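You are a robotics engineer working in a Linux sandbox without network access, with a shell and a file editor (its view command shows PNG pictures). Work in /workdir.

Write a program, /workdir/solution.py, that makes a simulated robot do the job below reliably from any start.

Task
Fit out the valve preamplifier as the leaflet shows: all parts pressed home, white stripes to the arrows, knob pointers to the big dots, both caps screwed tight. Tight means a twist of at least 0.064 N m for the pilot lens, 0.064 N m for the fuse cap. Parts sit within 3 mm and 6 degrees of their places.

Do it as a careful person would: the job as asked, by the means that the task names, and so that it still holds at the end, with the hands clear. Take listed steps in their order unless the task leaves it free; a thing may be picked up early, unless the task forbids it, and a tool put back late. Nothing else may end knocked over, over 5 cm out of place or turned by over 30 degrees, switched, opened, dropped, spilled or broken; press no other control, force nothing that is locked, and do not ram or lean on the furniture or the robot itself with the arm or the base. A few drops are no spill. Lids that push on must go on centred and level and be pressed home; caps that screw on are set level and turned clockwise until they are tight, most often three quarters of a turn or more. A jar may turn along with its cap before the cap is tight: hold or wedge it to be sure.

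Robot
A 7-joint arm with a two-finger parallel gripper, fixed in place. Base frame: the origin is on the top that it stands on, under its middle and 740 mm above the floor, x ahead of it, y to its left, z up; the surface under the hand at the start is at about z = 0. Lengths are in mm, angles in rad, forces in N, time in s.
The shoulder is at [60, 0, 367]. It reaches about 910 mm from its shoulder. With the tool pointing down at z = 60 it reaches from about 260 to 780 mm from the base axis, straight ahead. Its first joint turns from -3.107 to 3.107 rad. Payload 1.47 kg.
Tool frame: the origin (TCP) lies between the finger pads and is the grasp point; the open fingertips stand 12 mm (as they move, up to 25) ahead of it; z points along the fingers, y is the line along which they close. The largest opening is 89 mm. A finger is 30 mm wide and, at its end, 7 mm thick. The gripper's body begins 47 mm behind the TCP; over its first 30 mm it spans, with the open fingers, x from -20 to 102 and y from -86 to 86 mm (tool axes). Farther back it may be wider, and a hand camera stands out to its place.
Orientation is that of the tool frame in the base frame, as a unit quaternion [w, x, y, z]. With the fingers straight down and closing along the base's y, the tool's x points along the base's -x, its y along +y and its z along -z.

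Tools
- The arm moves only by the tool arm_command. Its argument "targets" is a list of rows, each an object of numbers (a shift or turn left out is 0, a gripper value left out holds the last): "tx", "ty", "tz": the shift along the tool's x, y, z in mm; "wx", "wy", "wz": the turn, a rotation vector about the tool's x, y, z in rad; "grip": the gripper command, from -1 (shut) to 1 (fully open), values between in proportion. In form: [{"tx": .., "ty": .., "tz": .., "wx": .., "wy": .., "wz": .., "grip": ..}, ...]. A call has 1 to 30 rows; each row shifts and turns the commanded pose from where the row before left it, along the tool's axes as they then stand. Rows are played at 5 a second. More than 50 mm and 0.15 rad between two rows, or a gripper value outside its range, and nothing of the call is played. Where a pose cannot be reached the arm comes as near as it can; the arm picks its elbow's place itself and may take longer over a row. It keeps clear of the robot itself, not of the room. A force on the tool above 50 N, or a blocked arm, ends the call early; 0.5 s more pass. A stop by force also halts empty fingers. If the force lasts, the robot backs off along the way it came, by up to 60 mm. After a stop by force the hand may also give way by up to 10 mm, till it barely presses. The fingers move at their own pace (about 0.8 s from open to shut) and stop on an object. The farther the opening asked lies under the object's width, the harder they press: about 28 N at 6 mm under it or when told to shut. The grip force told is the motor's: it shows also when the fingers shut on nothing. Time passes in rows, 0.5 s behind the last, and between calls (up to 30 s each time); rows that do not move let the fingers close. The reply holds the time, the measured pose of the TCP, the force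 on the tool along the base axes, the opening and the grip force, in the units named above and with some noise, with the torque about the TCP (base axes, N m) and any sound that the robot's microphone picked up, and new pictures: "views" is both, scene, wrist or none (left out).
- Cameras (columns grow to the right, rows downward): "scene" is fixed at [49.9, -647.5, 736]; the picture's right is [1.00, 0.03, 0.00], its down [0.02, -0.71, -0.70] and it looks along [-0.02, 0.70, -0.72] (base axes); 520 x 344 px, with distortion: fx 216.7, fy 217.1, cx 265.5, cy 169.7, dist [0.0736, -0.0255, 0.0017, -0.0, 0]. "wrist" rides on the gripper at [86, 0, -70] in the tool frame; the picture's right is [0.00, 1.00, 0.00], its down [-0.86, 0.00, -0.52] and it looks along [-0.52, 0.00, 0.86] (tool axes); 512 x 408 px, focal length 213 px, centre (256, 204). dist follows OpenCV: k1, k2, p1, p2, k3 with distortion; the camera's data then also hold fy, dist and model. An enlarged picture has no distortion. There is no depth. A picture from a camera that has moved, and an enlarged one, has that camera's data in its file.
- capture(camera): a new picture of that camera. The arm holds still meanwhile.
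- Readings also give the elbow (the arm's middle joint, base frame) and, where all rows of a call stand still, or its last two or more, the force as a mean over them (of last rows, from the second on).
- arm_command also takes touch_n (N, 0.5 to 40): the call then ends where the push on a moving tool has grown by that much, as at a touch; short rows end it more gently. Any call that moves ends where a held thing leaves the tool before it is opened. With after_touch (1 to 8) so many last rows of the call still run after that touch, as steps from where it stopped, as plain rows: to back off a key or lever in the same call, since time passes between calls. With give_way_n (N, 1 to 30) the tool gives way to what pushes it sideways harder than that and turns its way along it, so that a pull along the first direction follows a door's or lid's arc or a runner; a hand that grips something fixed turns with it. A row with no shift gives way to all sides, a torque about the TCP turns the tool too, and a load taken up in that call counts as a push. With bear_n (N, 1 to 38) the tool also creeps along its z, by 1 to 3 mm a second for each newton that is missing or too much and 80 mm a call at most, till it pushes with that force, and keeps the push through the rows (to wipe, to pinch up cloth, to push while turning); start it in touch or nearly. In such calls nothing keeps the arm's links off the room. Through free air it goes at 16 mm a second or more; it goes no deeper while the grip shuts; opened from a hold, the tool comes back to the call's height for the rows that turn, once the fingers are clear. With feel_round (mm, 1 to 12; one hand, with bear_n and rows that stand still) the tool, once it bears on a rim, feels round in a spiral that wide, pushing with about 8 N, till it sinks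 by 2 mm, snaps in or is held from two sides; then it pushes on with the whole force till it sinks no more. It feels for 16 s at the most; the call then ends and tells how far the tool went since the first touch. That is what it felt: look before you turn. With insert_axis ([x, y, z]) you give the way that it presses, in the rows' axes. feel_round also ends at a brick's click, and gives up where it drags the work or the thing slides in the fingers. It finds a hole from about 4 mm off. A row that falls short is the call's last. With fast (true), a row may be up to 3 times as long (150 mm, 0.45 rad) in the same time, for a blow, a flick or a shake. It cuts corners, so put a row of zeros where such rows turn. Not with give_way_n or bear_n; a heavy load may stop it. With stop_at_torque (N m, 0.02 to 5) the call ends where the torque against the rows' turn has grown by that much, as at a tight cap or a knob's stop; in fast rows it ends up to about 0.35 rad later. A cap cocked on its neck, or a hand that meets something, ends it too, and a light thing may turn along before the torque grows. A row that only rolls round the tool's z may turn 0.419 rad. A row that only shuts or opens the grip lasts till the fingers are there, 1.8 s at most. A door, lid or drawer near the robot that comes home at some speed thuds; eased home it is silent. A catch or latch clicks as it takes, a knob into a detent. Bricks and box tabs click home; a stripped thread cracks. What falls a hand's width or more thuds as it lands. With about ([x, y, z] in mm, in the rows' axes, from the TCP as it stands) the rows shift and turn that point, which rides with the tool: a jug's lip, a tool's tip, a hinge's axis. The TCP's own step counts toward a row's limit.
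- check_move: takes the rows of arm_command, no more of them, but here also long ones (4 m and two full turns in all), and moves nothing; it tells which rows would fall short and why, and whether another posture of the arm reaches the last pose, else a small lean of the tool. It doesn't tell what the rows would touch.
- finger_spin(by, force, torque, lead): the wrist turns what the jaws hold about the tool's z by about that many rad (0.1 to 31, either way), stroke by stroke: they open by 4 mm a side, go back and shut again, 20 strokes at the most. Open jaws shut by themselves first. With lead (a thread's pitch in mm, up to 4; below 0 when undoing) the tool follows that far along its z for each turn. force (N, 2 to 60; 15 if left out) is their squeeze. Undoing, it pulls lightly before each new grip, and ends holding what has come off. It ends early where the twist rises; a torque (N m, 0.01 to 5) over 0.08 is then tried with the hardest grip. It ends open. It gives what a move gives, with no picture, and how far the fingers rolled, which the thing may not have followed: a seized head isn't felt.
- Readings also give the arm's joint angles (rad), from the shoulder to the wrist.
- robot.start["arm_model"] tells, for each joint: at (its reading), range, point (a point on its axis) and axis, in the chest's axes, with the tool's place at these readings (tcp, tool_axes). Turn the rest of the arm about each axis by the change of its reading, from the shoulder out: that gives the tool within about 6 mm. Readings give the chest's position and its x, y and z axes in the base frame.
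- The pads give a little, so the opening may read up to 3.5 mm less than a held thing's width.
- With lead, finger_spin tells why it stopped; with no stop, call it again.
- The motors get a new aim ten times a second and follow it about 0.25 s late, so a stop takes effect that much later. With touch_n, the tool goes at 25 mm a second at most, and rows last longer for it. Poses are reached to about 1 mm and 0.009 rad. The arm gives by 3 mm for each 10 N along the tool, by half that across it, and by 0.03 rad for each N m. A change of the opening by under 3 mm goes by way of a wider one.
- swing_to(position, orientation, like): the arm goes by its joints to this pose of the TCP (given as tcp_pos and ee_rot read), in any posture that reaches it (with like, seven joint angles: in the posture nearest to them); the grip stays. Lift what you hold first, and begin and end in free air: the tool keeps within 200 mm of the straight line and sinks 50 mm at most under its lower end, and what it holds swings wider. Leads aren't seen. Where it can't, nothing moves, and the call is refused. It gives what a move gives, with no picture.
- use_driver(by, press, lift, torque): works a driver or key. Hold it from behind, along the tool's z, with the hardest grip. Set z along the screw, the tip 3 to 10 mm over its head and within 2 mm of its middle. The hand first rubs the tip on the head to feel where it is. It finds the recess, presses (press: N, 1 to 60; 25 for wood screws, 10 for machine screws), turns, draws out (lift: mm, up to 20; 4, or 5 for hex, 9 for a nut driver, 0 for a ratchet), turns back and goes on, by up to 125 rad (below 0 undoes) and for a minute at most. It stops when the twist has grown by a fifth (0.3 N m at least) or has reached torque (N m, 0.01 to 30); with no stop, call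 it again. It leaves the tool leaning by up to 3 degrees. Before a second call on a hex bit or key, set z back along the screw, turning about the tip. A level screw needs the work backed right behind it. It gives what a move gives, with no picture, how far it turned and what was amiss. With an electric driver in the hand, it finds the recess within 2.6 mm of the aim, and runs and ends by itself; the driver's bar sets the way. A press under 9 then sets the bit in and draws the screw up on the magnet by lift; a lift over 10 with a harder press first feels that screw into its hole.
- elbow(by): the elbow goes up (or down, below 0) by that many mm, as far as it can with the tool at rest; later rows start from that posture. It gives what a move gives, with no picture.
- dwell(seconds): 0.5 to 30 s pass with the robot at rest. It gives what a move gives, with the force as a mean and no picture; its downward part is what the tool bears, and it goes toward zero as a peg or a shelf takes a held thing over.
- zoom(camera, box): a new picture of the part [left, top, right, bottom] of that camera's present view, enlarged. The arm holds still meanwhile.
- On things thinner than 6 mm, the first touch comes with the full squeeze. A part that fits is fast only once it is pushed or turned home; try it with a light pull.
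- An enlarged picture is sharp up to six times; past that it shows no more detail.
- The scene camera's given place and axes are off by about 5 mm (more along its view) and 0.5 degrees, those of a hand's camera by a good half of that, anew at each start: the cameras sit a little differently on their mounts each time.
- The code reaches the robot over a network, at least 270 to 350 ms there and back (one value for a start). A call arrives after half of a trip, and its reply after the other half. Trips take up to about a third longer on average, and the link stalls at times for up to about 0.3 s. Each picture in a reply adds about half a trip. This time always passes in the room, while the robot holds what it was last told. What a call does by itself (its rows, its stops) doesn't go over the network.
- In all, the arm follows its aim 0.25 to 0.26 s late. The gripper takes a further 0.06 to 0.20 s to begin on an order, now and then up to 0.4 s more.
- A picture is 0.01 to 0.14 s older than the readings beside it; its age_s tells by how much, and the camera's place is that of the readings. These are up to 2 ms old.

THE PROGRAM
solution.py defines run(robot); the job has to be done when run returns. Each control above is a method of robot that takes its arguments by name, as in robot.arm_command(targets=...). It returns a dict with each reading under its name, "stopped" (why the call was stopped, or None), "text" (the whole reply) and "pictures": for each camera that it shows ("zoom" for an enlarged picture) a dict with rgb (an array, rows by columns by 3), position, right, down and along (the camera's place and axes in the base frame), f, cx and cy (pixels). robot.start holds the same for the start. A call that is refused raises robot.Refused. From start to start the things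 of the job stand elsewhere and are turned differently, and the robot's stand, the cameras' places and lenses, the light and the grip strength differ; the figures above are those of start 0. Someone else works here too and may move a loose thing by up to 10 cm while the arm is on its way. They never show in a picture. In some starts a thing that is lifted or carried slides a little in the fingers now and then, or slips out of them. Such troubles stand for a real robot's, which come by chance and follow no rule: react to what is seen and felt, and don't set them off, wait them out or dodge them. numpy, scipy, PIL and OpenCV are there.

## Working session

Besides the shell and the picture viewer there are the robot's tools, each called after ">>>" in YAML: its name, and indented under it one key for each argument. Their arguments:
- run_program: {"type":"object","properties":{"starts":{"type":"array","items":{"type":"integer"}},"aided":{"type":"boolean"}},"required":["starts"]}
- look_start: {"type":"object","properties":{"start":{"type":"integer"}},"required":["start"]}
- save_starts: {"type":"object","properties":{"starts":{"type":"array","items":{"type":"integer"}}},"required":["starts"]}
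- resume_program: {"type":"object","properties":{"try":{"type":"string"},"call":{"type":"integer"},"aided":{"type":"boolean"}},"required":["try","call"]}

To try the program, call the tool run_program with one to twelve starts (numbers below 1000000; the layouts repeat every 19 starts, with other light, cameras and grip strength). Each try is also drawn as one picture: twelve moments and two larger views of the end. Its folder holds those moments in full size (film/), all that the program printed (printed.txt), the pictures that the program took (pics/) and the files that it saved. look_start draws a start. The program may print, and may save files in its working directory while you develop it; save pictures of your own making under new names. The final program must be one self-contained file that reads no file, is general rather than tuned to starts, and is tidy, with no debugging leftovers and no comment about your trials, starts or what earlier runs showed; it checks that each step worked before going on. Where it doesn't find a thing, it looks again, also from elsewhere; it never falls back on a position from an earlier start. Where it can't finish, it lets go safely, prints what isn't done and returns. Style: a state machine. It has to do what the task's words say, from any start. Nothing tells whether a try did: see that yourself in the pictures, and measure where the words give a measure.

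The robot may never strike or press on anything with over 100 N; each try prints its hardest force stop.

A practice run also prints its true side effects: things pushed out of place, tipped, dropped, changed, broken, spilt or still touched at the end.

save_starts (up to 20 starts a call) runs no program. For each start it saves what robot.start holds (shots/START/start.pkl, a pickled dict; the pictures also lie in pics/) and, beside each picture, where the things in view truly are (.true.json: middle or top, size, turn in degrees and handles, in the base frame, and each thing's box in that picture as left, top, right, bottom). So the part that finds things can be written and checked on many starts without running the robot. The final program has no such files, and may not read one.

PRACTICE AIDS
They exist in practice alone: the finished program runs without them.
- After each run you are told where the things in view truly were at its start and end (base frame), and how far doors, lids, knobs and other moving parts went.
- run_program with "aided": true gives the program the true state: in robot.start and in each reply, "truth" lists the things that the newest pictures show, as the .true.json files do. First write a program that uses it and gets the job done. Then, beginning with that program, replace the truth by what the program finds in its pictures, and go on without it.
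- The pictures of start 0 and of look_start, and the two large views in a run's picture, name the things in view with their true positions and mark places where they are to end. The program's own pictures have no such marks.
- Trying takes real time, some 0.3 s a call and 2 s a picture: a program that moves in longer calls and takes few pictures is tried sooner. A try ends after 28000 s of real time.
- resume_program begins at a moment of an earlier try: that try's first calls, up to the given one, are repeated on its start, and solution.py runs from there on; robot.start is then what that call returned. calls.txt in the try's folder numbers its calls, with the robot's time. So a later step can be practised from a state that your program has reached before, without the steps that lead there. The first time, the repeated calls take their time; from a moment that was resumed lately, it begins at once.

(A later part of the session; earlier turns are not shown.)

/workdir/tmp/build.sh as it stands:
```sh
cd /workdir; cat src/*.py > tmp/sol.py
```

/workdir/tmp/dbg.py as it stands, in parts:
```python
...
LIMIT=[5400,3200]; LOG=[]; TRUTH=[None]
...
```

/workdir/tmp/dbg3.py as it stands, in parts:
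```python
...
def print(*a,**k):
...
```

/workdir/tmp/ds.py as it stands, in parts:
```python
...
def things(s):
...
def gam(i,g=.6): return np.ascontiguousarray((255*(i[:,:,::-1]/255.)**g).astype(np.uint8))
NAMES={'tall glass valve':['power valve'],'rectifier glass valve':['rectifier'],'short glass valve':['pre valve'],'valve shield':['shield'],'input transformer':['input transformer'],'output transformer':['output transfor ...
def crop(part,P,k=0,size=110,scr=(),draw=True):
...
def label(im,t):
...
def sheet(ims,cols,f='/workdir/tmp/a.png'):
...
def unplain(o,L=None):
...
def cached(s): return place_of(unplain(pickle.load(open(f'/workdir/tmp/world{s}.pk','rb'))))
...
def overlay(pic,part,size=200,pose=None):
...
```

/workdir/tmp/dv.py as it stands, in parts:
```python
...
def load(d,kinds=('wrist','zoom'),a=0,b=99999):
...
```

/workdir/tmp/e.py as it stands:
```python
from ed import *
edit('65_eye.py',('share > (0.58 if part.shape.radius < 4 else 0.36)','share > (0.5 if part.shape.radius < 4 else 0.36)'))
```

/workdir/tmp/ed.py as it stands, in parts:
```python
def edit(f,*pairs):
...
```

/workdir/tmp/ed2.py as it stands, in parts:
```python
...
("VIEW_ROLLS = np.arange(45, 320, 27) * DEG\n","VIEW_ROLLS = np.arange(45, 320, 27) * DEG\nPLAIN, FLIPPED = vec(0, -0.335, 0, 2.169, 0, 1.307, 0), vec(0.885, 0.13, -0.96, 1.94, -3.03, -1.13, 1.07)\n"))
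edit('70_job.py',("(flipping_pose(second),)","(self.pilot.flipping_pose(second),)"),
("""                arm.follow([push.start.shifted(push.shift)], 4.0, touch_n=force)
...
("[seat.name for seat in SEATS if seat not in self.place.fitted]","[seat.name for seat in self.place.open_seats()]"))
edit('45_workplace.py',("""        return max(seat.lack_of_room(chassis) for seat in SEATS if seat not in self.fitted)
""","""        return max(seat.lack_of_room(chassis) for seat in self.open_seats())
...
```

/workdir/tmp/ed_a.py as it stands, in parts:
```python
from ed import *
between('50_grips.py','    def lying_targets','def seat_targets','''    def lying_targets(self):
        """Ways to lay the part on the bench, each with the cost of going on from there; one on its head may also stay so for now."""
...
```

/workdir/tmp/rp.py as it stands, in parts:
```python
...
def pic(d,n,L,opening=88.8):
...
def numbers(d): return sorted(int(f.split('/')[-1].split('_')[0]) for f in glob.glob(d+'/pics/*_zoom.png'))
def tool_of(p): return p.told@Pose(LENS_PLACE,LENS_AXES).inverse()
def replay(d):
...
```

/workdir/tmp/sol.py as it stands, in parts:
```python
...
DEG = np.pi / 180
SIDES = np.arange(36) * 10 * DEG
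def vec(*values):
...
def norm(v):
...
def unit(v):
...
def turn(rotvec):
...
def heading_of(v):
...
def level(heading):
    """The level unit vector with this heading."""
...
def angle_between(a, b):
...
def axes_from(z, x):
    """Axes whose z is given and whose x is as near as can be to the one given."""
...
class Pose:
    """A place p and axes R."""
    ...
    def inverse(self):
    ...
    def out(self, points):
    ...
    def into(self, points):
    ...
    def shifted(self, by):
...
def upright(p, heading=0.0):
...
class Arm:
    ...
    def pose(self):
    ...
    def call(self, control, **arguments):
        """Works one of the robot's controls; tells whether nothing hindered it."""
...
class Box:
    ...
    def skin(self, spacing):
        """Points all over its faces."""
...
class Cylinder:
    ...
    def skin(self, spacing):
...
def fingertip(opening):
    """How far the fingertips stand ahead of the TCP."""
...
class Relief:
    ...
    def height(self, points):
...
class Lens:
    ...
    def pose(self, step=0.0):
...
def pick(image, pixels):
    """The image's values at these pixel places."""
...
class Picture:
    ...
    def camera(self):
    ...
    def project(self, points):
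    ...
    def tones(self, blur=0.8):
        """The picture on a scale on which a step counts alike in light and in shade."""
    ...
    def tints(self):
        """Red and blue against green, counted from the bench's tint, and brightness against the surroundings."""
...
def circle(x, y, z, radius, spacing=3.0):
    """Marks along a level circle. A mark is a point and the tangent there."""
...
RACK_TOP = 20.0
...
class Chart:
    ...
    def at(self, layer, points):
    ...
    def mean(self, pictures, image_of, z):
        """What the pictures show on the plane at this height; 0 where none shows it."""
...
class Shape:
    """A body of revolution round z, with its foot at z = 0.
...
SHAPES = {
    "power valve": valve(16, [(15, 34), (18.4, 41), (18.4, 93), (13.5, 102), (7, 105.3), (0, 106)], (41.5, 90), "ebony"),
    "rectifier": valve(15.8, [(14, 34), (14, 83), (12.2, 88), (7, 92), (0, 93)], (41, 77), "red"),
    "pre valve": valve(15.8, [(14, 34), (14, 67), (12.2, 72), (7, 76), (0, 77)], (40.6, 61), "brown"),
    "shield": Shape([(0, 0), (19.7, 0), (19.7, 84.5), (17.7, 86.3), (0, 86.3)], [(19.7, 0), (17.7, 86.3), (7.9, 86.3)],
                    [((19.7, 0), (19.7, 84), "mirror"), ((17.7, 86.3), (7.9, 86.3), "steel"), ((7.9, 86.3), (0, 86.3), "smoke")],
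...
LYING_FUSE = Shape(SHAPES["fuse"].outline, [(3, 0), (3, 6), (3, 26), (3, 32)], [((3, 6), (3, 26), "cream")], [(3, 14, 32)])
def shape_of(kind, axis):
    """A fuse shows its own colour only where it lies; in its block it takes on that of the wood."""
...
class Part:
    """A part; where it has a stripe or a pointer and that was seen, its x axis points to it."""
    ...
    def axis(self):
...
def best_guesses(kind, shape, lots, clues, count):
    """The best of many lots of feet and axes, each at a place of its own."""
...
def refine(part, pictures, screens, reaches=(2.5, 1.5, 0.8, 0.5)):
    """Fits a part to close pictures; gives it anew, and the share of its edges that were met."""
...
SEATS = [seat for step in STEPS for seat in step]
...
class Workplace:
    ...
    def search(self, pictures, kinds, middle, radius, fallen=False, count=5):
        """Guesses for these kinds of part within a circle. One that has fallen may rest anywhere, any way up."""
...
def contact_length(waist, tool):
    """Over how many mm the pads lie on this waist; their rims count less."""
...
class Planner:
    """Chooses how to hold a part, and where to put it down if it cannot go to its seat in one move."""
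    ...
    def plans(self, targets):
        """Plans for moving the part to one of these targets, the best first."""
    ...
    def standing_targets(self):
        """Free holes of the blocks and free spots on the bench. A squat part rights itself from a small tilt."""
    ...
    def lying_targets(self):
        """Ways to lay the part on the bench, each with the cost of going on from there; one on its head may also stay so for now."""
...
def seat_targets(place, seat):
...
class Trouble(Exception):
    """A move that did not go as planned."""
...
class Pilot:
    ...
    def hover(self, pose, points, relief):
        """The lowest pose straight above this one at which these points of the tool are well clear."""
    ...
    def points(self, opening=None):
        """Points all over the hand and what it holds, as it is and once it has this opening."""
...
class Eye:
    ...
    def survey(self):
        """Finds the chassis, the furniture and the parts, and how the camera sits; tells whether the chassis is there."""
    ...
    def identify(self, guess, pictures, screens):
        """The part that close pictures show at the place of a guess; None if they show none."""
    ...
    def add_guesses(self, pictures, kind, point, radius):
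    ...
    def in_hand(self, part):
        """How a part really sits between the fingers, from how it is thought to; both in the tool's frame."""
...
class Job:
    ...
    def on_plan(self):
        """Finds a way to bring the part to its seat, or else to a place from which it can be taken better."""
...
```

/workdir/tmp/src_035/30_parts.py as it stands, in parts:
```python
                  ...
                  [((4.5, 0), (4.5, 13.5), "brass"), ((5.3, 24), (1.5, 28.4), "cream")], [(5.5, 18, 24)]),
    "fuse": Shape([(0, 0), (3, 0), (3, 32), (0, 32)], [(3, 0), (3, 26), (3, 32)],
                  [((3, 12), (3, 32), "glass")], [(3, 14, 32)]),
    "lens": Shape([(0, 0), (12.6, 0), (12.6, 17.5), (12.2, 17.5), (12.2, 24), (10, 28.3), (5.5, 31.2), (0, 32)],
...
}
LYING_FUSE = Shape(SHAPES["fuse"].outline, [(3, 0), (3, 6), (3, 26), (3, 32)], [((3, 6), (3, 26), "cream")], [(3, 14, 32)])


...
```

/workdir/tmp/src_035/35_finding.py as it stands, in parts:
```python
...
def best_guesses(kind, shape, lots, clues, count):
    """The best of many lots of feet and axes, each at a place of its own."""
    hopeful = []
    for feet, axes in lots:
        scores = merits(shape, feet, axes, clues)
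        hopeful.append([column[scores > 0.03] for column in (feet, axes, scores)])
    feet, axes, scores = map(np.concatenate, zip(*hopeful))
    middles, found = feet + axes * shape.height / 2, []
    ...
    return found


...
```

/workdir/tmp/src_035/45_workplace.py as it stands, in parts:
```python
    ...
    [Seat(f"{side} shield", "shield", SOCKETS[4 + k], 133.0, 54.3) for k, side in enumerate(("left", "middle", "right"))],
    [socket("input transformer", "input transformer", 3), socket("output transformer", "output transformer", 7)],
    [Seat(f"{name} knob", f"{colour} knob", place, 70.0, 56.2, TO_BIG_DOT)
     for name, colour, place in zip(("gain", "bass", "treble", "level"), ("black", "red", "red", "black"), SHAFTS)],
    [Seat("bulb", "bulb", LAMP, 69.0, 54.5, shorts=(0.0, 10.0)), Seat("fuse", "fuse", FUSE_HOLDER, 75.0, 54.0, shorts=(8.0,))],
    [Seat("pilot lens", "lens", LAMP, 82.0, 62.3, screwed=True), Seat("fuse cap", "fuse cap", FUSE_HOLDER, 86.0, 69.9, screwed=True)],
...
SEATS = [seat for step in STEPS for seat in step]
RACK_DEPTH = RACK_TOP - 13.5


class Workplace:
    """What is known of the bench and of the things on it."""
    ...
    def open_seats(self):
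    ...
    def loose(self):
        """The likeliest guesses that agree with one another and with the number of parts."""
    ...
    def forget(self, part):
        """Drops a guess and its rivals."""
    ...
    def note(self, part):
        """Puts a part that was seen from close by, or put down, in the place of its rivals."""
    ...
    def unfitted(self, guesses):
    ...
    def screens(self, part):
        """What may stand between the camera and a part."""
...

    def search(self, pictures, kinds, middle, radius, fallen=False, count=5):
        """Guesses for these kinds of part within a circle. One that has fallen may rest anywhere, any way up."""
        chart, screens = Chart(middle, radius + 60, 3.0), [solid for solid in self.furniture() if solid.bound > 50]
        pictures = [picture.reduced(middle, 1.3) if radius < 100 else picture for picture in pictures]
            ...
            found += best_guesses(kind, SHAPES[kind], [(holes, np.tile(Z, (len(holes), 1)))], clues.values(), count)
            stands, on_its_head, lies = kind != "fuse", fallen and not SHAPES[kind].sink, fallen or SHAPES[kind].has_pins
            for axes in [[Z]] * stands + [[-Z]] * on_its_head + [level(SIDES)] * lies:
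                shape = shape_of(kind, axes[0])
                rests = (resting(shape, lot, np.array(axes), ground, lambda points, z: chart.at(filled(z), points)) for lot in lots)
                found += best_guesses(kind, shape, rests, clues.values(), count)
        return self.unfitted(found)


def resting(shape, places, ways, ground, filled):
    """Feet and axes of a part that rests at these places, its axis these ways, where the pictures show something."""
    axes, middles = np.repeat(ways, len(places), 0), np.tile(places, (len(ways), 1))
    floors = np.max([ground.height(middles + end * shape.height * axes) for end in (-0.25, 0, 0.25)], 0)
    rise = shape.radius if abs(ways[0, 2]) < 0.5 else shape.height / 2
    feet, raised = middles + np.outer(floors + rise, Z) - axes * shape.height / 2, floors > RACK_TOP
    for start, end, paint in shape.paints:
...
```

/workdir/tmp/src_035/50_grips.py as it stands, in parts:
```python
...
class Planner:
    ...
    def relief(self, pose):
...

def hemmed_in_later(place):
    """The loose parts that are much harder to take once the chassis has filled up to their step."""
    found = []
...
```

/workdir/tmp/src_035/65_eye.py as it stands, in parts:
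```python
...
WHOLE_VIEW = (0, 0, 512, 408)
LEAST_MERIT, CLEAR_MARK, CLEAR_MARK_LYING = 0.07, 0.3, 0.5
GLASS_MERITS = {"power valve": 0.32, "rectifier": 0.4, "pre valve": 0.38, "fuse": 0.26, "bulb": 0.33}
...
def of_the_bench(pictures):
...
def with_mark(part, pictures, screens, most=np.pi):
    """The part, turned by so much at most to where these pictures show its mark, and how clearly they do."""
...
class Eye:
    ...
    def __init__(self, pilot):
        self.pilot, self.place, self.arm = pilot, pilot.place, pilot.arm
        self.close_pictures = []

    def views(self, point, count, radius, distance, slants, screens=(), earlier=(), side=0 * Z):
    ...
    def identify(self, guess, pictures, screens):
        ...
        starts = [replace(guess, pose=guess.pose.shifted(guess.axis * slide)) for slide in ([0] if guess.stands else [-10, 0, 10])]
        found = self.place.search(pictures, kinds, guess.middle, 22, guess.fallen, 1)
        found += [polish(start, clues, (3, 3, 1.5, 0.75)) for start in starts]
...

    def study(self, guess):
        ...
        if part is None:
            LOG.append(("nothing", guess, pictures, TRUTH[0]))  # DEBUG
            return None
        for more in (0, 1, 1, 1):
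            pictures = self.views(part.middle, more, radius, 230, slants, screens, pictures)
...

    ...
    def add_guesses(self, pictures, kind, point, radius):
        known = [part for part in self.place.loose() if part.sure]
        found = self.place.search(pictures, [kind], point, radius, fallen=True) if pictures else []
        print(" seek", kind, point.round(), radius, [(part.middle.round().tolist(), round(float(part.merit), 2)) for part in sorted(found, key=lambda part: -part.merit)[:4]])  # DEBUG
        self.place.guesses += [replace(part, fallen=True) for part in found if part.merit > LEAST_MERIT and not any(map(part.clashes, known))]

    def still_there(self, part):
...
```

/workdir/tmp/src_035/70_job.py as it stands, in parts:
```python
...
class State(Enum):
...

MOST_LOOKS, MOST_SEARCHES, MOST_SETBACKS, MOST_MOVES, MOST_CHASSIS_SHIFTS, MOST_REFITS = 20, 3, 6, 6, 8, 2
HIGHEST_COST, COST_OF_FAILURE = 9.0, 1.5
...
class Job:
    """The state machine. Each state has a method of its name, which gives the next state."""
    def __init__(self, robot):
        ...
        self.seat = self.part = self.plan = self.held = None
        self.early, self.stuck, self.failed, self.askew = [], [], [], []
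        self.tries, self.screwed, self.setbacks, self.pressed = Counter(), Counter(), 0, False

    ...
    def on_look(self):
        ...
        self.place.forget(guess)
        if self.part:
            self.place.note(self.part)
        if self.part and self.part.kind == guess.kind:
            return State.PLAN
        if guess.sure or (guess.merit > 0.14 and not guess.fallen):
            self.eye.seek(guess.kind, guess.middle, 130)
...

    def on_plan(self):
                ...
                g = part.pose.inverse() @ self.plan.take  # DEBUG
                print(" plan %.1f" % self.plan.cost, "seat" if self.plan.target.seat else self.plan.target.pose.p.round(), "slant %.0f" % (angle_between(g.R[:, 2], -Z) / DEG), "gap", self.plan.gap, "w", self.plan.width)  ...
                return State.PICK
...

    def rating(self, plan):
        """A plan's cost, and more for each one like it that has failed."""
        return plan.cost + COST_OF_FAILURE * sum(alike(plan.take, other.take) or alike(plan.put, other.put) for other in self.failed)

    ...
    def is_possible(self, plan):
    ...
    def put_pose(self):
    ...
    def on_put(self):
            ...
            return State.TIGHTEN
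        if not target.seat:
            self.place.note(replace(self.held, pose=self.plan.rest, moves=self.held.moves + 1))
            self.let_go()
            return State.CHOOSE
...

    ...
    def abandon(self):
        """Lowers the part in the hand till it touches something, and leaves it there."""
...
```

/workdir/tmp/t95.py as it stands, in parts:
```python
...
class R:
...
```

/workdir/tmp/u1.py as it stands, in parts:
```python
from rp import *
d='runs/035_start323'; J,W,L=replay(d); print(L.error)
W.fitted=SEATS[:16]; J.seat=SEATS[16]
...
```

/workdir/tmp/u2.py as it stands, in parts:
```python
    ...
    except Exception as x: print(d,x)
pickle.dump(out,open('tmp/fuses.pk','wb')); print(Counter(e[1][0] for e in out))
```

```bash
cd /workdir; cat > tmp/u3.py <<'E'
from rp import *
E=[(d,e) for d,e in unplain(pickle.load(open('tmp/fuses.pk','rb'))) if e[0]=='hand']
d='runs/035_start323'; J,W,L=replay(d)
p=pic(d,968,L,6.0); tool=tool_of(p); p.told=tool.inverse()@p.told
E.append((d,('hand',Part('fuse',Pose((16,0,42.48),axes_from(vec(-.5,0,-.866),X))),p,tool)))
old=SHAPES['fuse']; new=Shape(old.outline,[(3,0),(3,6),(3,26),(3,32)],old.paints,old.waists)
ims=[]
for d,e in E:
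    part,p,tool=e[1:4]; J.eye.hand_picture=lambda part:p; type(J.arm).pose=property(lambda s:tool); r=[]
    for sh in (old,new):
        SHAPES['fuse']=sh; T=[]; sol.print=lambda *a,**k:T.append(' '.join(map(str,a)))
        seen=J.eye.in_hand(part); r.append(''.join(T).split(' mark')[0][9:])
    print(len(ims),d[-12:],r[0],'|',r[1]); im=overlay(p,seen,260); ims.append(label(np.ascontiguousarray(im[30:230,103:223]),str(len(ims))))
sheet(ims,10)
E
OMP_NUM_THREADS=1 python3 tmp/u3.py
```

```text
0 030_start211  0.18/0.01 [-5.   4.  -0.1] share 0.50 SLID? 0.59 moved [-8.5 -0.  -2.9] 6.1 |  0.17/0.00 [-5.   4.  -0.1] share 0.46 SLID? 0.59 moved [-8.5 -0.  -2.9] 6.1
1 030_start211  0.44/0.44 [0. 1. 0.] share 0.63 moved [-0.1 -0.  -0.1] 0.0 |  0.40/0.40 [0. 1. 0.] share 0.60 moved [-0.1 -0.  -0.1] 0.0
2 030_start214  0.16/0.02 [-3.    1.   -0.26] share 0.59 SLID? 0.45 moved [ 0. -0.  0.] 0.0 |  0.12/0.01 [ 3.    4.   -0.21] share 0.50 SLID? 0.44 moved [ 0. -0.  0.] 0.0
3 030_start218  0.22/0.11 [-4.    0.   -0.26] share 0.44 SLID? 0.69 moved [-9.9  0.  -2.6] 15.1 |  0.18/0.08 [-1.    4.   -0.21] share 0.42 SLID? 0.62 moved [-11.3   0.    1.1] 12.0
4 030_start218  0.45/0.45 [ 0.    1.   -0.05] share 0.47 moved [-0.1  0.  -0. ] 0.0 |  0.40/0.40 [ 0.    1.   -0.05] share 0.44 moved [-0.  0. -0.] 0.0
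5 030_start220  0.19/0.12 [ 0.    1.   -0.21] share 0.46 SLID? 0.57 moved [-7.4 -0.   3.9] 12.1 |  0.14/0.14 [0. 0. 0.] share 0.45 moved [-0. -0. -0.] 0.0
6 030_start220  0.46/0.40 [-6.  2.  0.] share 0.57 moved [ 0.2 -0.   0.1] 0.0 |  0.42/0.42 [-1.  0.  0.] share 0.54 moved [ 0.2 -0.   0.1] 0.0
7 030_start221  0.26/0.14 [-6.    2.   -0.16] share 0.60 SLID? 0.60 moved [-9.9  0.  -1.9] 9.0 |  0.21/0.10 [-6.    3.   -0.26] share 0.50 SLID? 0.75 moved [-14.3  -0.   -0.1] 15.1
8 030_start221  0.29/0.29 [0. 1. 0.] share 0.80 moved [-0.1 -0.  -0. ] 0.0 |  0.28/0.28 [-1.  1.  0.] share 0.73 moved [-0.1 -0.  -0.1] 0.0
9 031_start247  0.25/0.17 [ 0.    2.   -0.21] share 0.33 SLID? 0.38 moved [-8.7 -0.   4.1] 12.0 |  0.23/0.20 [ 0.    2.   -0.21] share 0.36 moved [-0.1 -0.  -0.1] 0.0
10 031_start247  0.43/0.43 [ 0.    1.   -0.05] share 0.38 moved [-0. -0. -0.] 0.0 |  0.41/0.41 [-1.  0.  0.] share 0.36 moved [-0.1 -0.  -0.1] 0.0
11 031_start249  0.15/0.00 [-6.    0.   -0.16] share 0.49 SLID? 0.50 moved [-6.7 -0.  -4.8] 9.0 |  0.15/0.01 [-5.   2.  -0.1] share 0.44 SLID? 0.29 moved [-0.1 -0.  -0.1] 0.1
12 031_start249  0.49/0.49 [-1.  0.  0.] share 0.64 moved [-0.2  0.  -0.2] 0.1 |  0.44/0.44 [-1.  0.  0.] share 0.61 moved [-0.2  0.  -0.2] 0.1
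13 031_start253  0.16/0.00 [-5.   -2.   -0.26] share 0.52 SLID? 0.50 moved [ 0. -0.  0.] 0.0 |  0.12/0.00 [-3.    2.   -0.21] share 0.50 SLID? 0.52 moved [-9.7  0.  -1.2] 12.0
14 031_start253  0.54/0.54 [0. 1. 0.] share 0.49 moved [-0.1  0.  -0.1] 0.1 |  0.48/0.48 [0. 1. 0.] share 0.40 moved [-0.1  0.  -0.1] 0.1
15 031_start254  0.20/0.11 [-6.    4.   -0.26] share 0.55 SLID? 0.67 moved [-14.9  -0.    0.4] 15.1 |  0.18/0.09 [-6.    4.   -0.26] share 0.52 SLID? 0.61 moved [-14.9  -0.    0.4] 15.1
16 031_start254  0.28/0.26 [ 0.    2.   -0.05] share 0.57 moved [-0.1  0.  -0.1] 0.0 |  0.28/0.28 [ 0.    2.   -0.05] share 0.56 moved [-0.2  0.  -0.1] 0.1
17 031_start256  0.11/0.04 [-2.    3.   -0.21] share 0.46 SLID? 0.61 moved [-10.3  -0.   -0.1] 12.0 |  0.11/0.04 [-2.  3.  0.] share 0.45 SLID? 0.64 moved [-3.4 -0.  -1.2] 0.0
18 031_start256  0.43/0.43 [0. 1. 0.] share 0.71 moved [-0. -0. -0.] 0.0 |  0.35/0.35 [0. 1. 0.] share 0.65 moved [-0. -0. -0.] 0.0
19 031_start258  0.23/0.04 [-6.    4.   -0.21] share 0.35 SLID? 0.47 moved [-13.6  -0.   -0.2] 11.9 |  0.20/0.07 [-6.    4.   -0.26] share 0.33 SLID? 0.39 moved [-15.3  -0.    0.4] 14.9
20 031_start258  0.35/0.35 [ 0.   -1.   -0.05] share 0.64 moved [-0.1 -0.  -0.1] 0.0 |  0.33/0.33 [ 0.    0.   -0.05] share 0.65 moved [-0.1 -0.  -0.1] 0.0
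21 031_start259  0.27/0.18 [-1.    3.   -0.05] share 0.55 SLID? 0.60 moved [-4.9 -0.   1.5] 2.9 |  0.27/0.21 [-1.    2.   -0.05] share 0.52 SLID? 0.57 moved [-0.  0. -0.] 0.0
22 031_start259  0.44/0.44 [ 0.    1.   -0.05] share 0.57 moved [-0.1  0.  -0.1] 0.0 |  0.39/0.39 [-1.  1.  0.] share 0.57 moved [-0.1  0.  -0.1] 0.0
23 031_start262  0.33/0.00 [-6.    1.   -0.16] share 0.38 SLID? 0.76 moved [-7.7 -0.  -4.7] 8.9 |  0.24/0.00 [-6.    1.   -0.16] share 0.34 SLID? 0.76 moved [-7.8 -0.  -4.7] 8.9
24 031_start262  0.42/0.42 [0. 1. 0.] share 0.38 moved [-0.1 -0.  -0.1] 0.1 |  0.39/0.39 [0. 1. 0.] share 0.42 moved [-0.1 -0.  -0.1] 0.1
25 031_start263  0.26/0.04 [-3.    3.   -0.26] share 0.61 SLID? 0.62 moved [-12.   -0.   -0.7] 15.0 |  0.22/0.02 [-6.   4.  -0.1] share 0.48 SLID? 0.52 moved [-8.8 -0.  -4. ] 5.9
26 031_start263  0.46/0.46 [0. 1. 0.] share 0.65 moved [ 0. -0.  0.] 0.0 |  0.38/0.38 [1. 2. 0.] share 0.60 moved [0. 0. 0.] 0.0
27 031_start264  0.18/0.00 [-1.    4.   -0.26] share 0.50 SLID? 0.85 moved [-12.9   0.    1.1] 15.0 |  0.13/0.02 [-1.  4.  0.] share 0.44 SLID? 0.57 moved [-4.2 -0.   0. ] 0.0
28 031_start264  0.45/0.45 [-1.    0.   -0.05] share 0.64 moved [-0.2  0.  -0.2] 0.1 |  0.38/0.38 [-1.    0.   -0.05] share 0.64 moved [-0.2  0.  -0.2] 0.1
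29 035_start323  0.38/0.22 [-6.  3.  0.] share 0.36 SLID? 0.61 moved [-5.7 -0.  -3.7] 0.0 |  0.28/0.27 [-1.  2.  0.] share 0.39 moved [-0.1  0.  -0.1] 0.0
```

View /workdir/tmp/a.png

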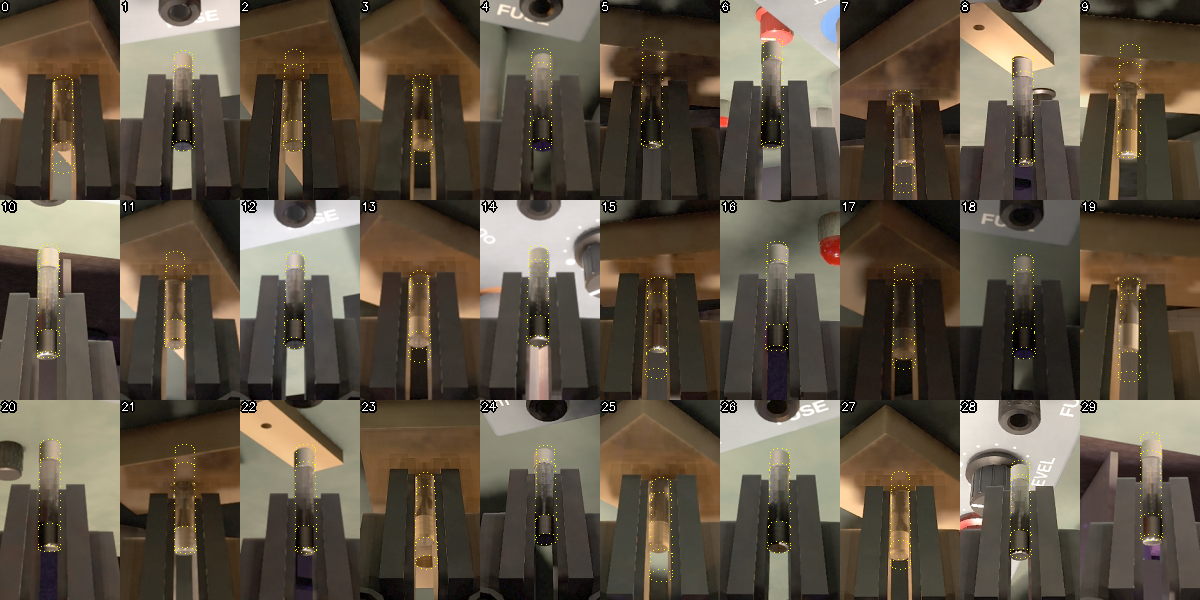

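```bash
cd /workdir; cat > tmp/u4.py <<'E'
from rp import *
print([(t['centre'],t['size']) for s in (22,25,30) for t in things(s) if t['name']=='cartridge fuse'])
E=[(d,e) for d,e in unplain(pickle.load(open('tmp/fuses.pk','rb'))) if e[0]=='hand']
for k in (1,4,6,8,10,12,14,16,18,20,22,24,26,28):
    part,p,tool=E[k][1][1:4]; eye=part.pose.into(p.camera.p); hs=np.arange(-3,36,.1)
    pts=part.pose.out(3*level(heading_of(eye)+np.linspace(-.7,.7,9))[None]+hs[:,None,None]*Z)
    t=pick(p.tones(),p.project(pts)).mean(1); g=norm(np.gradient(ndimage.gaussian_filter1d(t,2,axis=0),axis=0))
    pk=[i for i in range(1,len(g)-1) if g[i]>=g[max(i-12,0):i+12].max()]; pk=sorted(sorted(pk,key=lambda i:-g[i])[:5])
    print(k,part.axis.round(2),[(round(hs[i],1),round(float(g[i])*100)) for i in pk])
d='runs/035_start323'; J,W,L=replay(d); W.fitted=SEATS[:16]; sol.print=print
for ns in((981,984),(1010,1013)):
    P=[pic(d,n,L) for n in ns]; c=P[0].camera; ray=np.linalg.inv(P[0].matrix)@np.r_[P[0].size/2,1]; m=c.p-ray*(c.p[2]-3)/ray[2]
    g=W.search(P,['fuse'],m,22,True,1); g=max(g,key=lambda p:p.merit); part,sh=refine(g,P,[]); print(part.middle,part.axis,part.merit,sh)
    for p in P:
        eye=part.pose.into(p.camera.p); hs=np.arange(-3,36,.1)
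        pts=part.pose.out(3*level(heading_of(eye)+np.linspace(-.7,.7,9))[None]+hs[:,None,None]*Z)
        t=pick(p.tones(),p.project(pts)).mean(1); g=norm(np.gradient(ndimage.gaussian_filter1d(t,2,axis=0),axis=0))
        pk=[i for i in range(1,len(g)-1) if g[i]>=g[max(i-12,0):i+12].max()]; pk=sorted(sorted(pk,key=lambda i:-g[i])[:5])
        T=pick(p.tints(),p.project(pts))
        print([(round(hs[i],1),round(float(g[i])*100)) for i in pk],T[50:85].mean((0,1)),T[50:85].std((0,1)),T[120:260].mean((0,1)),T[300:335].mean((0,1)))
E
OMP_NUM_THREADS=1 python3 tmp/u4.py
```

```text
[([274.0, 33.0, 16.0], [6.0, 6.0, 32.0]), ([189.0, 120.0, 16.0], [6.0, 6.0, 32.0]), ([162.0, 46.0, 16.0], [6.0, 6.0, 32.0])]
1 [-0.26  0.   -0.96] [(7.1, 9), (19.6, 7), (26.1, 10), (32.9, 29), (35.3, 16)]
4 [-0.26 -0.   -0.97] [(2.3, 9), (8.0, 5), (26.2, 7), (32.1, 10), (35.6, 9)]
6 [-0.5   0.   -0.87] [(0.5, 15), (15.3, 4), (18.6, 5), (21.3, 6), (32.6, 25)]
8 [-0.5   0.   -0.87] [(0.6, 15), (7.4, 10), (19.9, 7), (32.6, 16), (34.2, 13)]
10 [-0.5   0.   -0.87] [(1.2, 4), (7.1, 12), (20.3, 7), (26.1, 12), (32.3, 19)]
12 [-0.26 -0.   -0.97] [(7.5, 10), (20.4, 8), (26.4, 15), (33.3, 22), (35.6, 20)]
14 [-0.26 -0.   -0.97] [(1.3, 7), (21.3, 7), (26.2, 8), (32.6, 29), (35.5, 16)]
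16 [-0.5  -0.   -0.87] [(1.2, 18), (7.4, 6), (12.5, 4), (15.8, 5), (32.3, 14)]
18 [-0.26 -0.   -0.97] [(1.0, 11), (7.2, 7), (20.0, 7), (32.8, 10), (35.1, 10)]
20 [-0.51 -0.   -0.86] [(6.5, 6), (16.1, 4), (19.3, 6), (31.6, 25), (33.6, 23)]
22 [-0.5  -0.   -0.86] [(1.2, 8), (7.6, 11), (17.8, 5), (26.4, 5), (32.4, 22)]
24 [-0.26  0.   -0.97] [(7.2, 10), (20.0, 7), (26.4, 11), (32.3, 17), (35.6, 21)]
26 [-0.26  0.   -0.96] [(6.7, 7), (20.0, 6), (25.8, 8), (32.3, 21), (35.0, 24)]
28 [-0.26  0.   -0.96] [(1.8, 24), (7.8, 10), (26.7, 12), (33.2, 34), (35.6, 12)]
[ 399.83 -342.72    2.96] [-0.72  0.7  -0.  ] 0.22611143 0.5952380952380952
[(-2.5, 12), (0.6, 11), (6.9, 7), (25.9, 8), (31.2, 2)] [0.05 0.07 0.22] [0.06 0.08 0.29] [-0.05  0.19  0.59] [0.06 0.06 0.18]
[(0.4, 6), (6.7, 6), (25.9, 11), (32.1, 7), (33.5, 6)] [ 0.1  -0.06 -0.2 ] [0.03 0.04 0.35] [-0.    0.13  0.44] [ 0.09 -0.03 -0.09]
[ 400.27 -342.96    3.01] [-0.5  -0.86 -0.  ] 0.27981737 0.5641025641025641
[(-0.6, 3), (5.0, 8), (24.6, 11), (30.9, 12), (35.5, 12)] [ 0.12 -0.02 -0.03] [0.04 0.05 0.33] [-0.05  0.19  0.64] [0.1  0.   0.01]
[(0.5, 11), (6.8, 12), (11.6, 0), (26.6, 9), (32.0, 6)] [ 0.12  0.   -0.17] [0.01 0.02 0.21] [-0.05  0.2   0.64] [ 0.12 -0.02 -0.23]
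```

```bash
cd /workdir; cat > tmp/u5.py <<'E'
from rp import *
d='runs/035_start323'; J,W,L=replay(d); W.fitted=SEATS[:16]; sol.print=print
def centre(p,z):
    c=p.camera; ray=np.linalg.inv(p.matrix)@np.r_[p.size/2,1]; return c.p-ray*(c.p[2]-z)/ray[2]
for ns in((981,984),(1010,1013),(1218,1221),(1229,1232),(1350,1353)):
    P=[pic(d,n,L) for n in ns]; m=centre(P[0],3)
    r=J.eye.identify(Part('fuse',Pose(m-16*X,axes_from(X,Z)),fallen=True),P,[]); print('  ->',r and r.kind)
P=[pic(d,n,L) for n in (1137,1140,1143)]; t=time.time()
J.eye.add_guesses(P,'fuse',vec(388,299,20),200); print(time.time()-t)
J.eye.add_guesses(P,'fuse',vec(390,315,20),20)
E
OMP_NUM_THREADS=1 python3 tmp/u5.py; cd tmp; python3 - <<'E'
from ed import *
edit('30_parts.py',("""[(3, 0), (3, 26), (3, 32)],
""","""[(3, 0), (3, 6.4), (3, 25.6), (3, 32)],
"""),("""LYING_FUSE = Shape(SHAPES["fuse"].outline, [(3, 0), (3, 6), (3, 26), (3, 32)], [((3, 6), (3, 26), "cream")], [(3, 14, 32)])
""","""LYING_FUSE = Shape(SHAPES["fuse"].outline, SHAPES["fuse"].creases,
                   [((3, 0), (3, 6), "smoke"), ((3, 6), (3, 26), "cream"), ((3, 26), (3, 32), "smoke")], [(3, 14, 32)])
"""))
E
cd ..; sh tmp/build.sh; echo; OMP_NUM_THREADS=1 python3 tmp/u5.py
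```

```text
 identify fuse [ 399. -332.    3.] 0.00: [('fuse', '0.23', '0.60'), ('fuse', '0.09', '0.19')]
  -> fuse
 identify fuse [ 407. -341.    3.] 0.00: [('fuse', '0.28', '0.56')]
  -> fuse
 identify fuse [783. 546.   3.] 0.00: [('fuse', '0.15', '0.34'), ('fuse', '0.11', '0.30'), ('fuse', '0.08', '0.16'), ('fuse', '0.08', '0.14')]
  -> None
 identify fuse [782. 543.   3.] 0.00: [('fuse', '0.15', '0.41'), ('fuse', '0.11', '0.17'), ('fuse', '0.10', '0.19'), ('fuse', '0.09', '0.14')]
  -> None
 identify fuse [778. 543.   3.] 0.00: [('fuse', '0.15', '0.51'), ('fuse', '0.11', '0.17'), ('fuse', '0.11', '0.18'), ('fuse', '0.11', '0.18')]
  -> fuse
 seek fuse [388. 299.  20.] 200 [([533.0, 207.0, 58.0], 0.16), ([552.0, 190.0, 58.0], 0.16), ([516.0, 222.0, 58.0], 0.15), ([513.0, 226.0, 58.0], 0.15)]
0.9690060615539551
 seek fuse [390. 315.  20.] 20 [([390.0, 314.0, 58.0], 0.15), ([390.0, 314.0, 58.0], 0.14), ([396.0, 330.0, 58.0], 0.1), ([396.0, 330.0, 58.0], 0.1)]

 identify fuse [ 399. -332.    3.] 0.00: [('fuse', '0.21', '0.59')]
  -> fuse
 identify fuse [ 407. -341.    3.] 0.00: [('fuse', '0.27', '0.53')]
  -> fuse
 identify fuse [783. 546.   3.] 0.00: [('fuse', '0.12', '0.36'), ('fuse', '0.09', '0.27')]
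  -> None
 identify fuse [782. 543.   3.] 0.00: [('fuse', '0.13', '0.42'), ('fuse', '0.09', '0.26'), ('fuse', '0.08', '0.18')]
  -> None
 identify fuse [778. 543.   3.] 0.00: [('fuse', '0.12', '0.54'), ('fuse', '0.08', '0.15'), ('fuse', '0.08', '0.25')]
  -> None
 seek fuse [388. 299.  20.] 200 [([552.0, 191.0, 58.0], 0.15), ([547.0, 196.0, 58.0], 0.15), ([525.0, 216.0, 58.0], 0.15), ([514.0, 225.0, 58.0], 0.14)]
1.0094754695892334
 seek fuse [390. 315.  20.] 20 [([390.0, 314.0, 58.0], 0.16), ([390.0, 314.0, 58.0], 0.15), ([396.0, 331.0, 58.0], 0.09), ([404.0, 326.0, 58.0], 0.09)]
```

```bash
cd /workdir/tmp; python3 - <<'E'
from ed import *
edit('45_workplace.py',("""RACK_DEPTH = RACK_TOP - 13.5
""","""RACK_DEPTH = RACK_TOP - 13.5
LEANING_TILTS, ODDS_OF_LEANING = [20, 35, 50, 63, 76, 104, 117, 130, 145, 160], 0.85
"""),("""    def search(self, pictures, kinds, middle, radius, fallen=False, count=5):
        \"\"\"Guesses for these kinds of part within a circle. One that has fallen may rest anywhere, any way up.\"\"\"
""","""    def search(self, pictures, kinds, middle, radius, fallen=None, count=5):
        \"\"\"Guesses for these kinds of part within a circle.

        Where some kind has fallen, all may rest anywhere and any way up, and that one may also lean on something.
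        \"\"\"
"""),("""            stands, on_its_head, lies = kind != "fuse", fallen and not SHAPES[kind].sink, fallen or SHAPES[kind].has_pins
            for axes in [[Z]] * stands + [[-Z]] * on_its_head + [level(SIDES)] * lies:
                shape = shape_of(kind, axes[0])
                rests = (resting(shape, lot, np.array(axes), ground, lambda points, z: chart.at(filled(z), points)) for lot in lots)
                found += best_guesses(kind, shape, rests, clues.values(), count)
        return self.unfitted(found)
""","""            for tilts, odds in attitudes(kind, fallen):
                shape = shape_of(kind, axes_at(tilts[0])[0])
                rests = (resting(shape, lot, axes_at(tilt), ground, lambda points, z: chart.at(filled(z), points)) for lot in lots for tilt in tilts)
                found += [replace(part, merit=odds * part.merit) for part in best_guesses(kind, shape, rests, clues.values(), count)]
        return self.unfitted(found)


def attitudes(kind, fallen):
    \"\"\"The ways in which a part may rest: for each, the tilts of its axis in degrees, and how likely it is.\"\"\"
    shape, may_have_fallen = SHAPES[kind], fallen is not None
    plain = [0] * (kind != "fuse") + [90] * bool(may_have_fallen or shape.has_pins) + [180] * (may_have_fallen and not shape.sink)
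    return [([tilt], 1.0) for tilt in plain] + [(LEANING_TILTS, ODDS_OF_LEANING)] * (kind == fallen and not shape.sink)


def axes_at(tilt):
    return np.sin(tilt * DEG) * level(SIDES if tilt % 180 else SIDES[:1]) + np.cos(tilt * DEG) * Z
"""),("""    floors = np.max([ground.height(middles + end * shape.height * axes) for end in (-0.25, 0, 0.25)], 0)
    rise = shape.radius if abs(ways[0, 2]) < 0.5 else shape.height / 2
""","""    borne = (-0.25, 0, 0.25) if abs(ways[0, 2]) < 0.1 else (-0.4 * np.sign(ways[0, 2]),)
    floors = np.max([ground.height(middles + end * shape.height * axes) for end in borne], 0)
    rise = -np.min((shape.skin() - Z * shape.height / 2) @ vec(norm(ways[0, :2]), 0, ways[0, 2]))
"""))
edit('65_eye.py',("guess.middle, 22, guess.fallen, 1)","guess.middle, 22, guess.kind if guess.fallen else None, 1)"),("point, radius, fallen=True) if","point, radius, fallen=kind) if"))
E
cd ..; sh tmp/build.sh; cat > tmp/u6.py <<'E'
from rp import *
d='runs/035_start325'; J,W,L=replay(d); W.fitted=SEATS[:9]; sol.print=print; J.seat=SEATS[9]
W.chassis.pose=upright((267,355,0),-89*DEG)
W.guesses=[p for p in W.loose() if p.kind!='input transformer']
def centre(p,z):
    c=p.camera; ray=np.linalg.inv(p.matrix)@np.r_[p.size/2,1]; return c.p-ray*(c.p[2]-z)/ray[2]
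P=[pic(d,n,L) for n in (540,543,546)]; t=time.time(); m=centre(P[0],20)
J.eye.add_guesses(P,'input transformer',m,200); print(time.time()-t)
N=[n for n in numbers(d) if 638<=n<=694]; P=[pic(d,n,L) for n in N]; t=time.time()
J.eye.add_guesses(of_the_bench(P),'input transformer',W.chassis.pose.p,700); print(time.time()-t)
ims=[]
for ns in((549,552),(571,574)):
    P=[pic(d,n,L) for n in ns]; m=centre(P[0],30); t=time.time(); g=Part('input transformer',Pose(m-35*X,axes_from(X,Z)),fallen=True)
    W.guesses=[p for p in W.guesses if p.kind!='input transformer']
    r=J.eye.identify(g,P,W.screens(g)); print('  ->',r and (r.kind,r.middle,r.axis),time.time()-t)
    if r:
        ims+=[overlay(p,r,300) for p in P]; part,c=with_mark(r,P,W.screens(r)); print(c)
        J.part=replace(part,marked=bool(c>.5),sure=True); W.note(J.part); print(J.on_plan())
sheet(ims,4)
E
OMP_NUM_THREADS=1 python3 tmp/u6.py
```

```text
 seek input transformer [309. 537.  20.] 200 [([491.0, 628.0, 33.0], 0.23), ([487.0, 630.0, 42.0], 0.14), ([482.0, 635.0, 34.0], 0.13), ([511.0, 538.0, 143.0], 0.13)]
12.55906891822815
 seek input transformer [267. 355.   0.] 700 [([493.0, 628.0, 34.0], 0.35), ([475.0, 595.0, 82.0], 0.19), ([512.0, 626.0, 20.0], 0.19), ([498.0, 622.0, 41.0], 0.16)]
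77.69203543663025
 identify input transformer [511. 636.  30.] 0.00: [('input transformer', '0.48', '0.77'), ('input transformer', '0.17', '0.21')]
  -> ('input transformer', array([496.02, 629.4 ,  30.  ]), array([ 0.12, -0.53,  0.84])) 0.8661739826202393
0.0
 plan 3.0 [203. 616.   6.] slant 30 gap 7.0 w 34.8
State.PICK
 identify input transformer [491. 628.  30.] 0.00: [('input transformer', '0.41', '0.77')]
  -> ('input transformer', array([496.16, 629.09,  29.97]), array([ 0.12, -0.52,  0.85])) 0.7565135955810547
0.0
 plan 2.9 [203. 616.   6.] slant 30 gap 7.0 w 34.8
State.PICK
```

```bash
cd /workdir/tmp; python3 - <<'E'
from ed import *
edit('35_finding.py',("""        hopeful.append([column[scores > 0.03] for column in (feet, axes, scores)])
""","""        kept = np.argsort(-scores)[:min(np.sum(scores > 0.03), 3000)]
        hopeful.append([column[kept] for column in (feet, axes, scores)])
"""))
edit('65_eye.py',("""        self.close_pictures = []
""","""        self.close_pictures, self.false_guesses = [], []
"""),("""            LOG.append(("nothing", guess, pictures, TRUTH[0]))  # DEBUG
""","""            LOG.append(("nothing", guess, pictures, TRUTH[0]))  # DEBUG
            self.false_guesses.append(guess)
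"""),("""        known = [part for part in self.place.loose() if part.sure]
        found = self.place.search(pictures, [kind], point, radius, fallen=kind) if pictures else []
""","""        \"\"\"Notes the best few guesses, each at a place of its own. Those far off, or near one that proved false, count less.\"\"\"
        known, chosen = [part for part in self.place.loose() if part.sure], []
        found = self.place.search(pictures, [kind], point, radius, kind, 15) if pictures else []
        for part in found:
            refuted = sum(other.kind == kind and norm(other.middle - part.middle) < 25 for other in self.false_guesses)
            part.merit *= 0.7 ** (refuted + norm(part.middle - point) / radius)
"""),("""        self.place.guesses += [replace(part, fallen=True) for part in found if part.merit > LEAST_MERIT and not any(map(part.clashes, known))]
""","""        for part in sorted(found, key=lambda part: -part.merit):
            if part.merit > LEAST_MERIT and not any(map(part.clashes, known)) and all(norm(other.middle - part.middle) > 20 for other in chosen):
                chosen.append(replace(part, fallen=True))
        self.place.guesses += chosen[:6]
"""),("LEAST_MERIT, CLEAR_MARK, CLEAR_MARK_LYING = 0.07,","LEAST_MERIT, CLEAR_MARK, CLEAR_MARK_LYING = 0.06,"))
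edit('70_job.py',("MOST_REFITS = 20, 3,","MOST_REFITS = 32, 3,"),("""        if not target.seat:
            self.place.note(""","""        if not target.seat:
            self.tried.append(self.plan)
            self.place.note("""))
s=open('../src/70_job.py').read().replace('self.failed','self.tried').replace("each one like it that has failed","each one like it that has been tried"); open('../src/70_job.py','w').write(s)
E
cd ..; sh tmp/build.sh; OMP_NUM_THREADS=1 python3 tmp/u5.py | tail -3; cat > tmp/u7.py <<'E'
from rp import *
d='runs/035_start323'; J,W,L=replay(d); W.fitted=SEATS[:16]; sol.print=print; J.seat=SEATS[16]
W.guesses=[p for p in W.loose() if p.kind!='fuse']
for a in (vec(-.72,.7,0),vec(-.5,-.86,0),vec(.5,.86,0)):
    a=unit(a); J.part=Part('fuse',Pose(vec(400,-343,3)-16*a,axes_from(a,Z)),1,True,True,True); W.note(J.part); P=Planner(W,J.part)
    print(a,'take',P.take_cost)
    for n,T in (('seat',seat_targets(W,J.seat)),('stand',P.standing_targets()),('lie',P.lying_targets())):
        for p in P.plans(T)[:3]:
            g=J.part.pose.inverse()@p.take
            print('  ',n,'%.1f'%p.cost,'tcost %.1f'%p.target.cost,'slant %.0f'%(angle_between(g.R[:,2],-Z)/DEG),'tip',g.out(Z*fingertip(6)),'contact %.1f'%contact_length((3,14,32),g),p.goal.R[:,2],J.is_possible(p))
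E
OMP_NUM_THREADS=1 python3 tmp/u7.py
```

```text
 seek fuse [388. 299.  20.] 200 [([390.0, 314.0, 58.0], 0.15), ([502.0, 236.0, 58.0], 0.11), ([526.0, 214.0, 58.0], 0.11), ([541.0, 200.0, 58.0], 0.11)]
1.2015700340270996
 seek fuse [390. 315.  20.] 20 [([390.0, 314.0, 58.0], 0.08), ([390.0, 314.0, 58.0], 0.08), ([384.0, 318.0, 58.0], 0.05), ([392.0, 329.0, 58.0], 0.05)]
[-0.72  0.7   0.  ] take 1.1898370431928194
   seat 4.2 tcost 0.0 slant 45 tip [ 8.31  0.   16.69] contact 2.1 [-0.  0.  1.] False
   seat 5.3 tcost 0.0 slant 30 tip [10.86 -0.   12.  ] contact 2.5 [-0.  0.  1.] False
   lie 5.2 tcost 4.0 slant 90 tip [-3. -0. 18.] contact 17.8 [-0.5  -0.86  0.  ] True
   lie 5.3 tcost 4.1 slant 90 tip [-3. -0. 18.] contact 17.8 [-0.97 -0.26  0.  ] True
   lie 5.3 tcost 4.0 slant 90 tip [-3.  0. 20.] contact 18.0 [-0.71 -0.7   0.  ] True
[-0.5  -0.86  0.  ] take 1.18845585993634
   seat 3.6 tcost 0.0 slant 45 tip [ 8.31  0.   16.69] contact 2.1 [-0.  0.  1.] True
   seat 3.8 tcost 0.0 slant 30 tip [10.86  0.   20.  ] contact 2.4 [-0.  0.  1.] True
   seat 3.8 tcost 0.0 slant 30 tip [10.86  0.   18.  ] contact 2.5 [-0.  0.  1.] True
   stand 5.2 tcost 1.2 slant 30 tip [10.86  0.   22.  ] contact 1.7 [-0. -0.  1.] True
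   lie 5.2 tcost 4.0 slant 90 tip [-3. -0. 26.] contact 18.0 [-0.5  -0.86  0.  ] True
   lie 5.2 tcost 4.0 slant 90 tip [-3.  0. 26.] contact 18.0 [-0.5  -0.86  0.  ] True
   lie 5.3 tcost 4.1 slant 90 tip [-3.  0. 20.] contact 18.0 [-0.97 -0.26  0.  ] True
[0.5  0.86 0.  ] take 1.1893322883811013
   lie 5.2 tcost 4.0 slant 90 tip [-3.  0. 20.] contact 18.0 [-0.5  -0.86  0.  ] True
   lie 5.2 tcost 4.0 slant 90 tip [-3. -0. 20.] contact 18.0 [-0.5  -0.86  0.  ] True
   lie 5.3 tcost 4.1 slant 90 tip [-3. -0. 18.] contact 17.8 [-0.97 -0.26  0.  ] True
```

```bash
cd /workdir/tmp; python3 - <<'E'
from ed import *
edit('45_workplace.py',("shorts=(8.0,))","shorts=(8.0, 13.0))"))
edit('50_grips.py',("""def hemmed_in_later(place):
""","""def handier_way_round(place, part):
    \"\"\"The ends of a lying fuse are alike: the one that is easier to bring to the holder counts as its foot.\"\"\"
    if part.shape is not LYING_FUSE:
        return part
    targets = seat_targets(place, next(seat for seat in SEATS if seat.kind == part.kind))
    both = part, replace(part, pose=part.pose @ Pose(Z * part.shape.height, turn(X * np.pi)))
    return min(both, key=lambda one: min((plan.cost for plan in Planner(place, one).plans(targets)), default=np.inf))


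def hemmed_in_later(place):
"""))
edit('70_job.py',("""        if self.part:
            self.place.note(self.part)
""","""        if self.part:
            self.place.forget(self.part)
            self.part = handier_way_round(self.place, self.part)
            self.place.note(self.part)
"""))
E
cd ..; cat > tmp/x3.py <<'E'

import os
START=int(os.getcwd().split('start')[-1])
LIMIT[:]=[2500,1900]
SKIP={'gain knob','bass knob','treble knob','level knob','bulb','fuse','pilot lens','fuse cap','middle shield','right shield'}
Workplace.open_seats=lambda self:[s for s in SEATS if s not in self.fitted and s.name not in SKIP]
hemmed_in_later=lambda place:[]
MOST_SEARCHES=1; MOST_LOOKS=16
DROPPED={'left power valve','middle pre valve'}; _carry=Job.on_carry; _finish=Job.on_finish; RNG=np.random.default_rng(START)
def on_carry(self):
    if self.seat.name not in DROPPED and self.held.kind==self.seat.kind:
        DROPPED.add(self.seat.name); arm=self.arm
        goal=self.pilot.hover(self.put_pose.shifted(Z*(self.plan.target.depth+25)),self.pilot.points(),self.pilot.relief())
        route=self.pilot.route(arm.pose,goal,self.pilot.points(),self.pilot.relief())
        if route:
            rows=arm.rows(route)[:29]; k=int(RNG.integers(0,len(rows))); rows[k]['grip']=0.5
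            arm.call('arm_command',targets=(rows+[{}]*3)[:min(k+3,30)])
            print('DROP',self.held.kind,arm.pose.p.round(),k,len(rows))
            raise Trouble('dropped')
    return _carry(self)
def on_finish(self):
    if self.seat in self.place.open_seats():
        print('GAVE UP',self.seat.name); SKIP.add(self.seat.name); self.tries[self.seat.kind]=0
        if self.held: self.abandon()
        return State.CHOOSE
    return _finish(self)
Job.on_carry=on_carry; Job.on_finish=on_finish
E
cat tmp/dbg.py tmp/x3.py > tmp/dbgx.py; sh tmp/mk.sh tmp/dbgx.py; cat > tmp/u8.py <<'E'
from rp import *
d='runs/035_start323'; J,W,L=replay(d); W.fitted=SEATS[:16]; sol.print=print; J.seat=SEATS[16]
W.guesses=[p for p in W.loose() if p.kind!='fuse']
for a in (vec(-.72,.7,0),vec(-.5,-.86,0),vec(.5,.86,0)):
  for m in (vec(400,-343,3),vec(390,315,58)):
    a=unit(a); p=Part('fuse',Pose(m-16*a,axes_from(a,Z)),1,True,True,True); J.part=p; J.eye.study=lambda g:g; J.on_look(); print(m,a,J.part.axis,J.part.middle); J.on_plan(); W.forget(J.part)
for s in (22,25,30,33):
    P=survey(s); W=cached(s); print(s,[(round(float(p.merit),2)) for p in W.search(of_the_bench(P),['fuse'],W.chassis.pose.p,650)],[round(float(p.merit),2) for p in W.guesses if p.kind=='fuse'])
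E
OMP_NUM_THREADS=1 python3 tmp/u8.py
```

```text
[ 400. -343.    3.] [-0.72  0.7   0.  ] [-0.72  0.7   0.  ] [ 400. -343.    3.]
 plan 5.2 [ 408. -329.    5.] slant 90 gap 3.5 w 6
[390. 315.  58.] [-0.72  0.7   0.  ] [-0.72  0.7   0.  ] [390. 315.  58.]
 plan 7.0 [476. 483.   5.] slant 90 gap 3.5 w 6
[ 400. -343.    3.] [-0.5  -0.86  0.  ] [-0.5  -0.86  0.  ] [ 400. -343.    3.]
 plan 3.6 seat slant 45 gap 7.0 w 6
[390. 315.  58.] [-0.5  -0.86  0.  ] [0.5  0.86 0.  ] [390. 315.  58.]
 plan 4.3 seat slant 45 gap 7.0 w 6
[ 400. -343.    3.] [0.5  0.86 0.  ] [-0.5  -0.86  0.  ] [ 400. -343.    3.]
 plan 3.6 seat slant 45 gap 7.0 w 6
[390. 315.  58.] [0.5  0.86 0.  ] [0.5  0.86 0.  ] [390. 315.  58.]
 plan 4.3 seat slant 45 gap 7.0 w 6
22 [] [0.17]
25 [] [0.2]
30 [] [0.16]
33 [] [0.21]
```

```bash
cd /workdir; cat > tmp/u9.py <<'E'
from rp import *
for s in (22,25):
    P=survey(s); print(len(P),len(of_the_bench(P)))
for s in (323,325,329,330,331,332):
    d='runs/035_start%d'%s; J,W,L=replay(d); P=[pic(d,n,L) for n in numbers(d)[:38]]
    print(s,[(round(float(p.merit),2)) for p in W.search(of_the_bench(P),['fuse'],W.chassis.pose.p,650)],[round(float(p.merit),2) for p in W.guesses if p.kind=='fuse'],len(W.loose()))
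E
OMP_NUM_THREADS=1 python3 tmp/u9.py
```

```text
0 0
0 0
323 [0.28] [0.28] 19
325 [0.2] [0.2] 19
329 [0.26] [0.26] 19
330 [0.25] [0.26] 19
331 [0.25] [0.24] 19
332 [0.18] [0.18] 19
```

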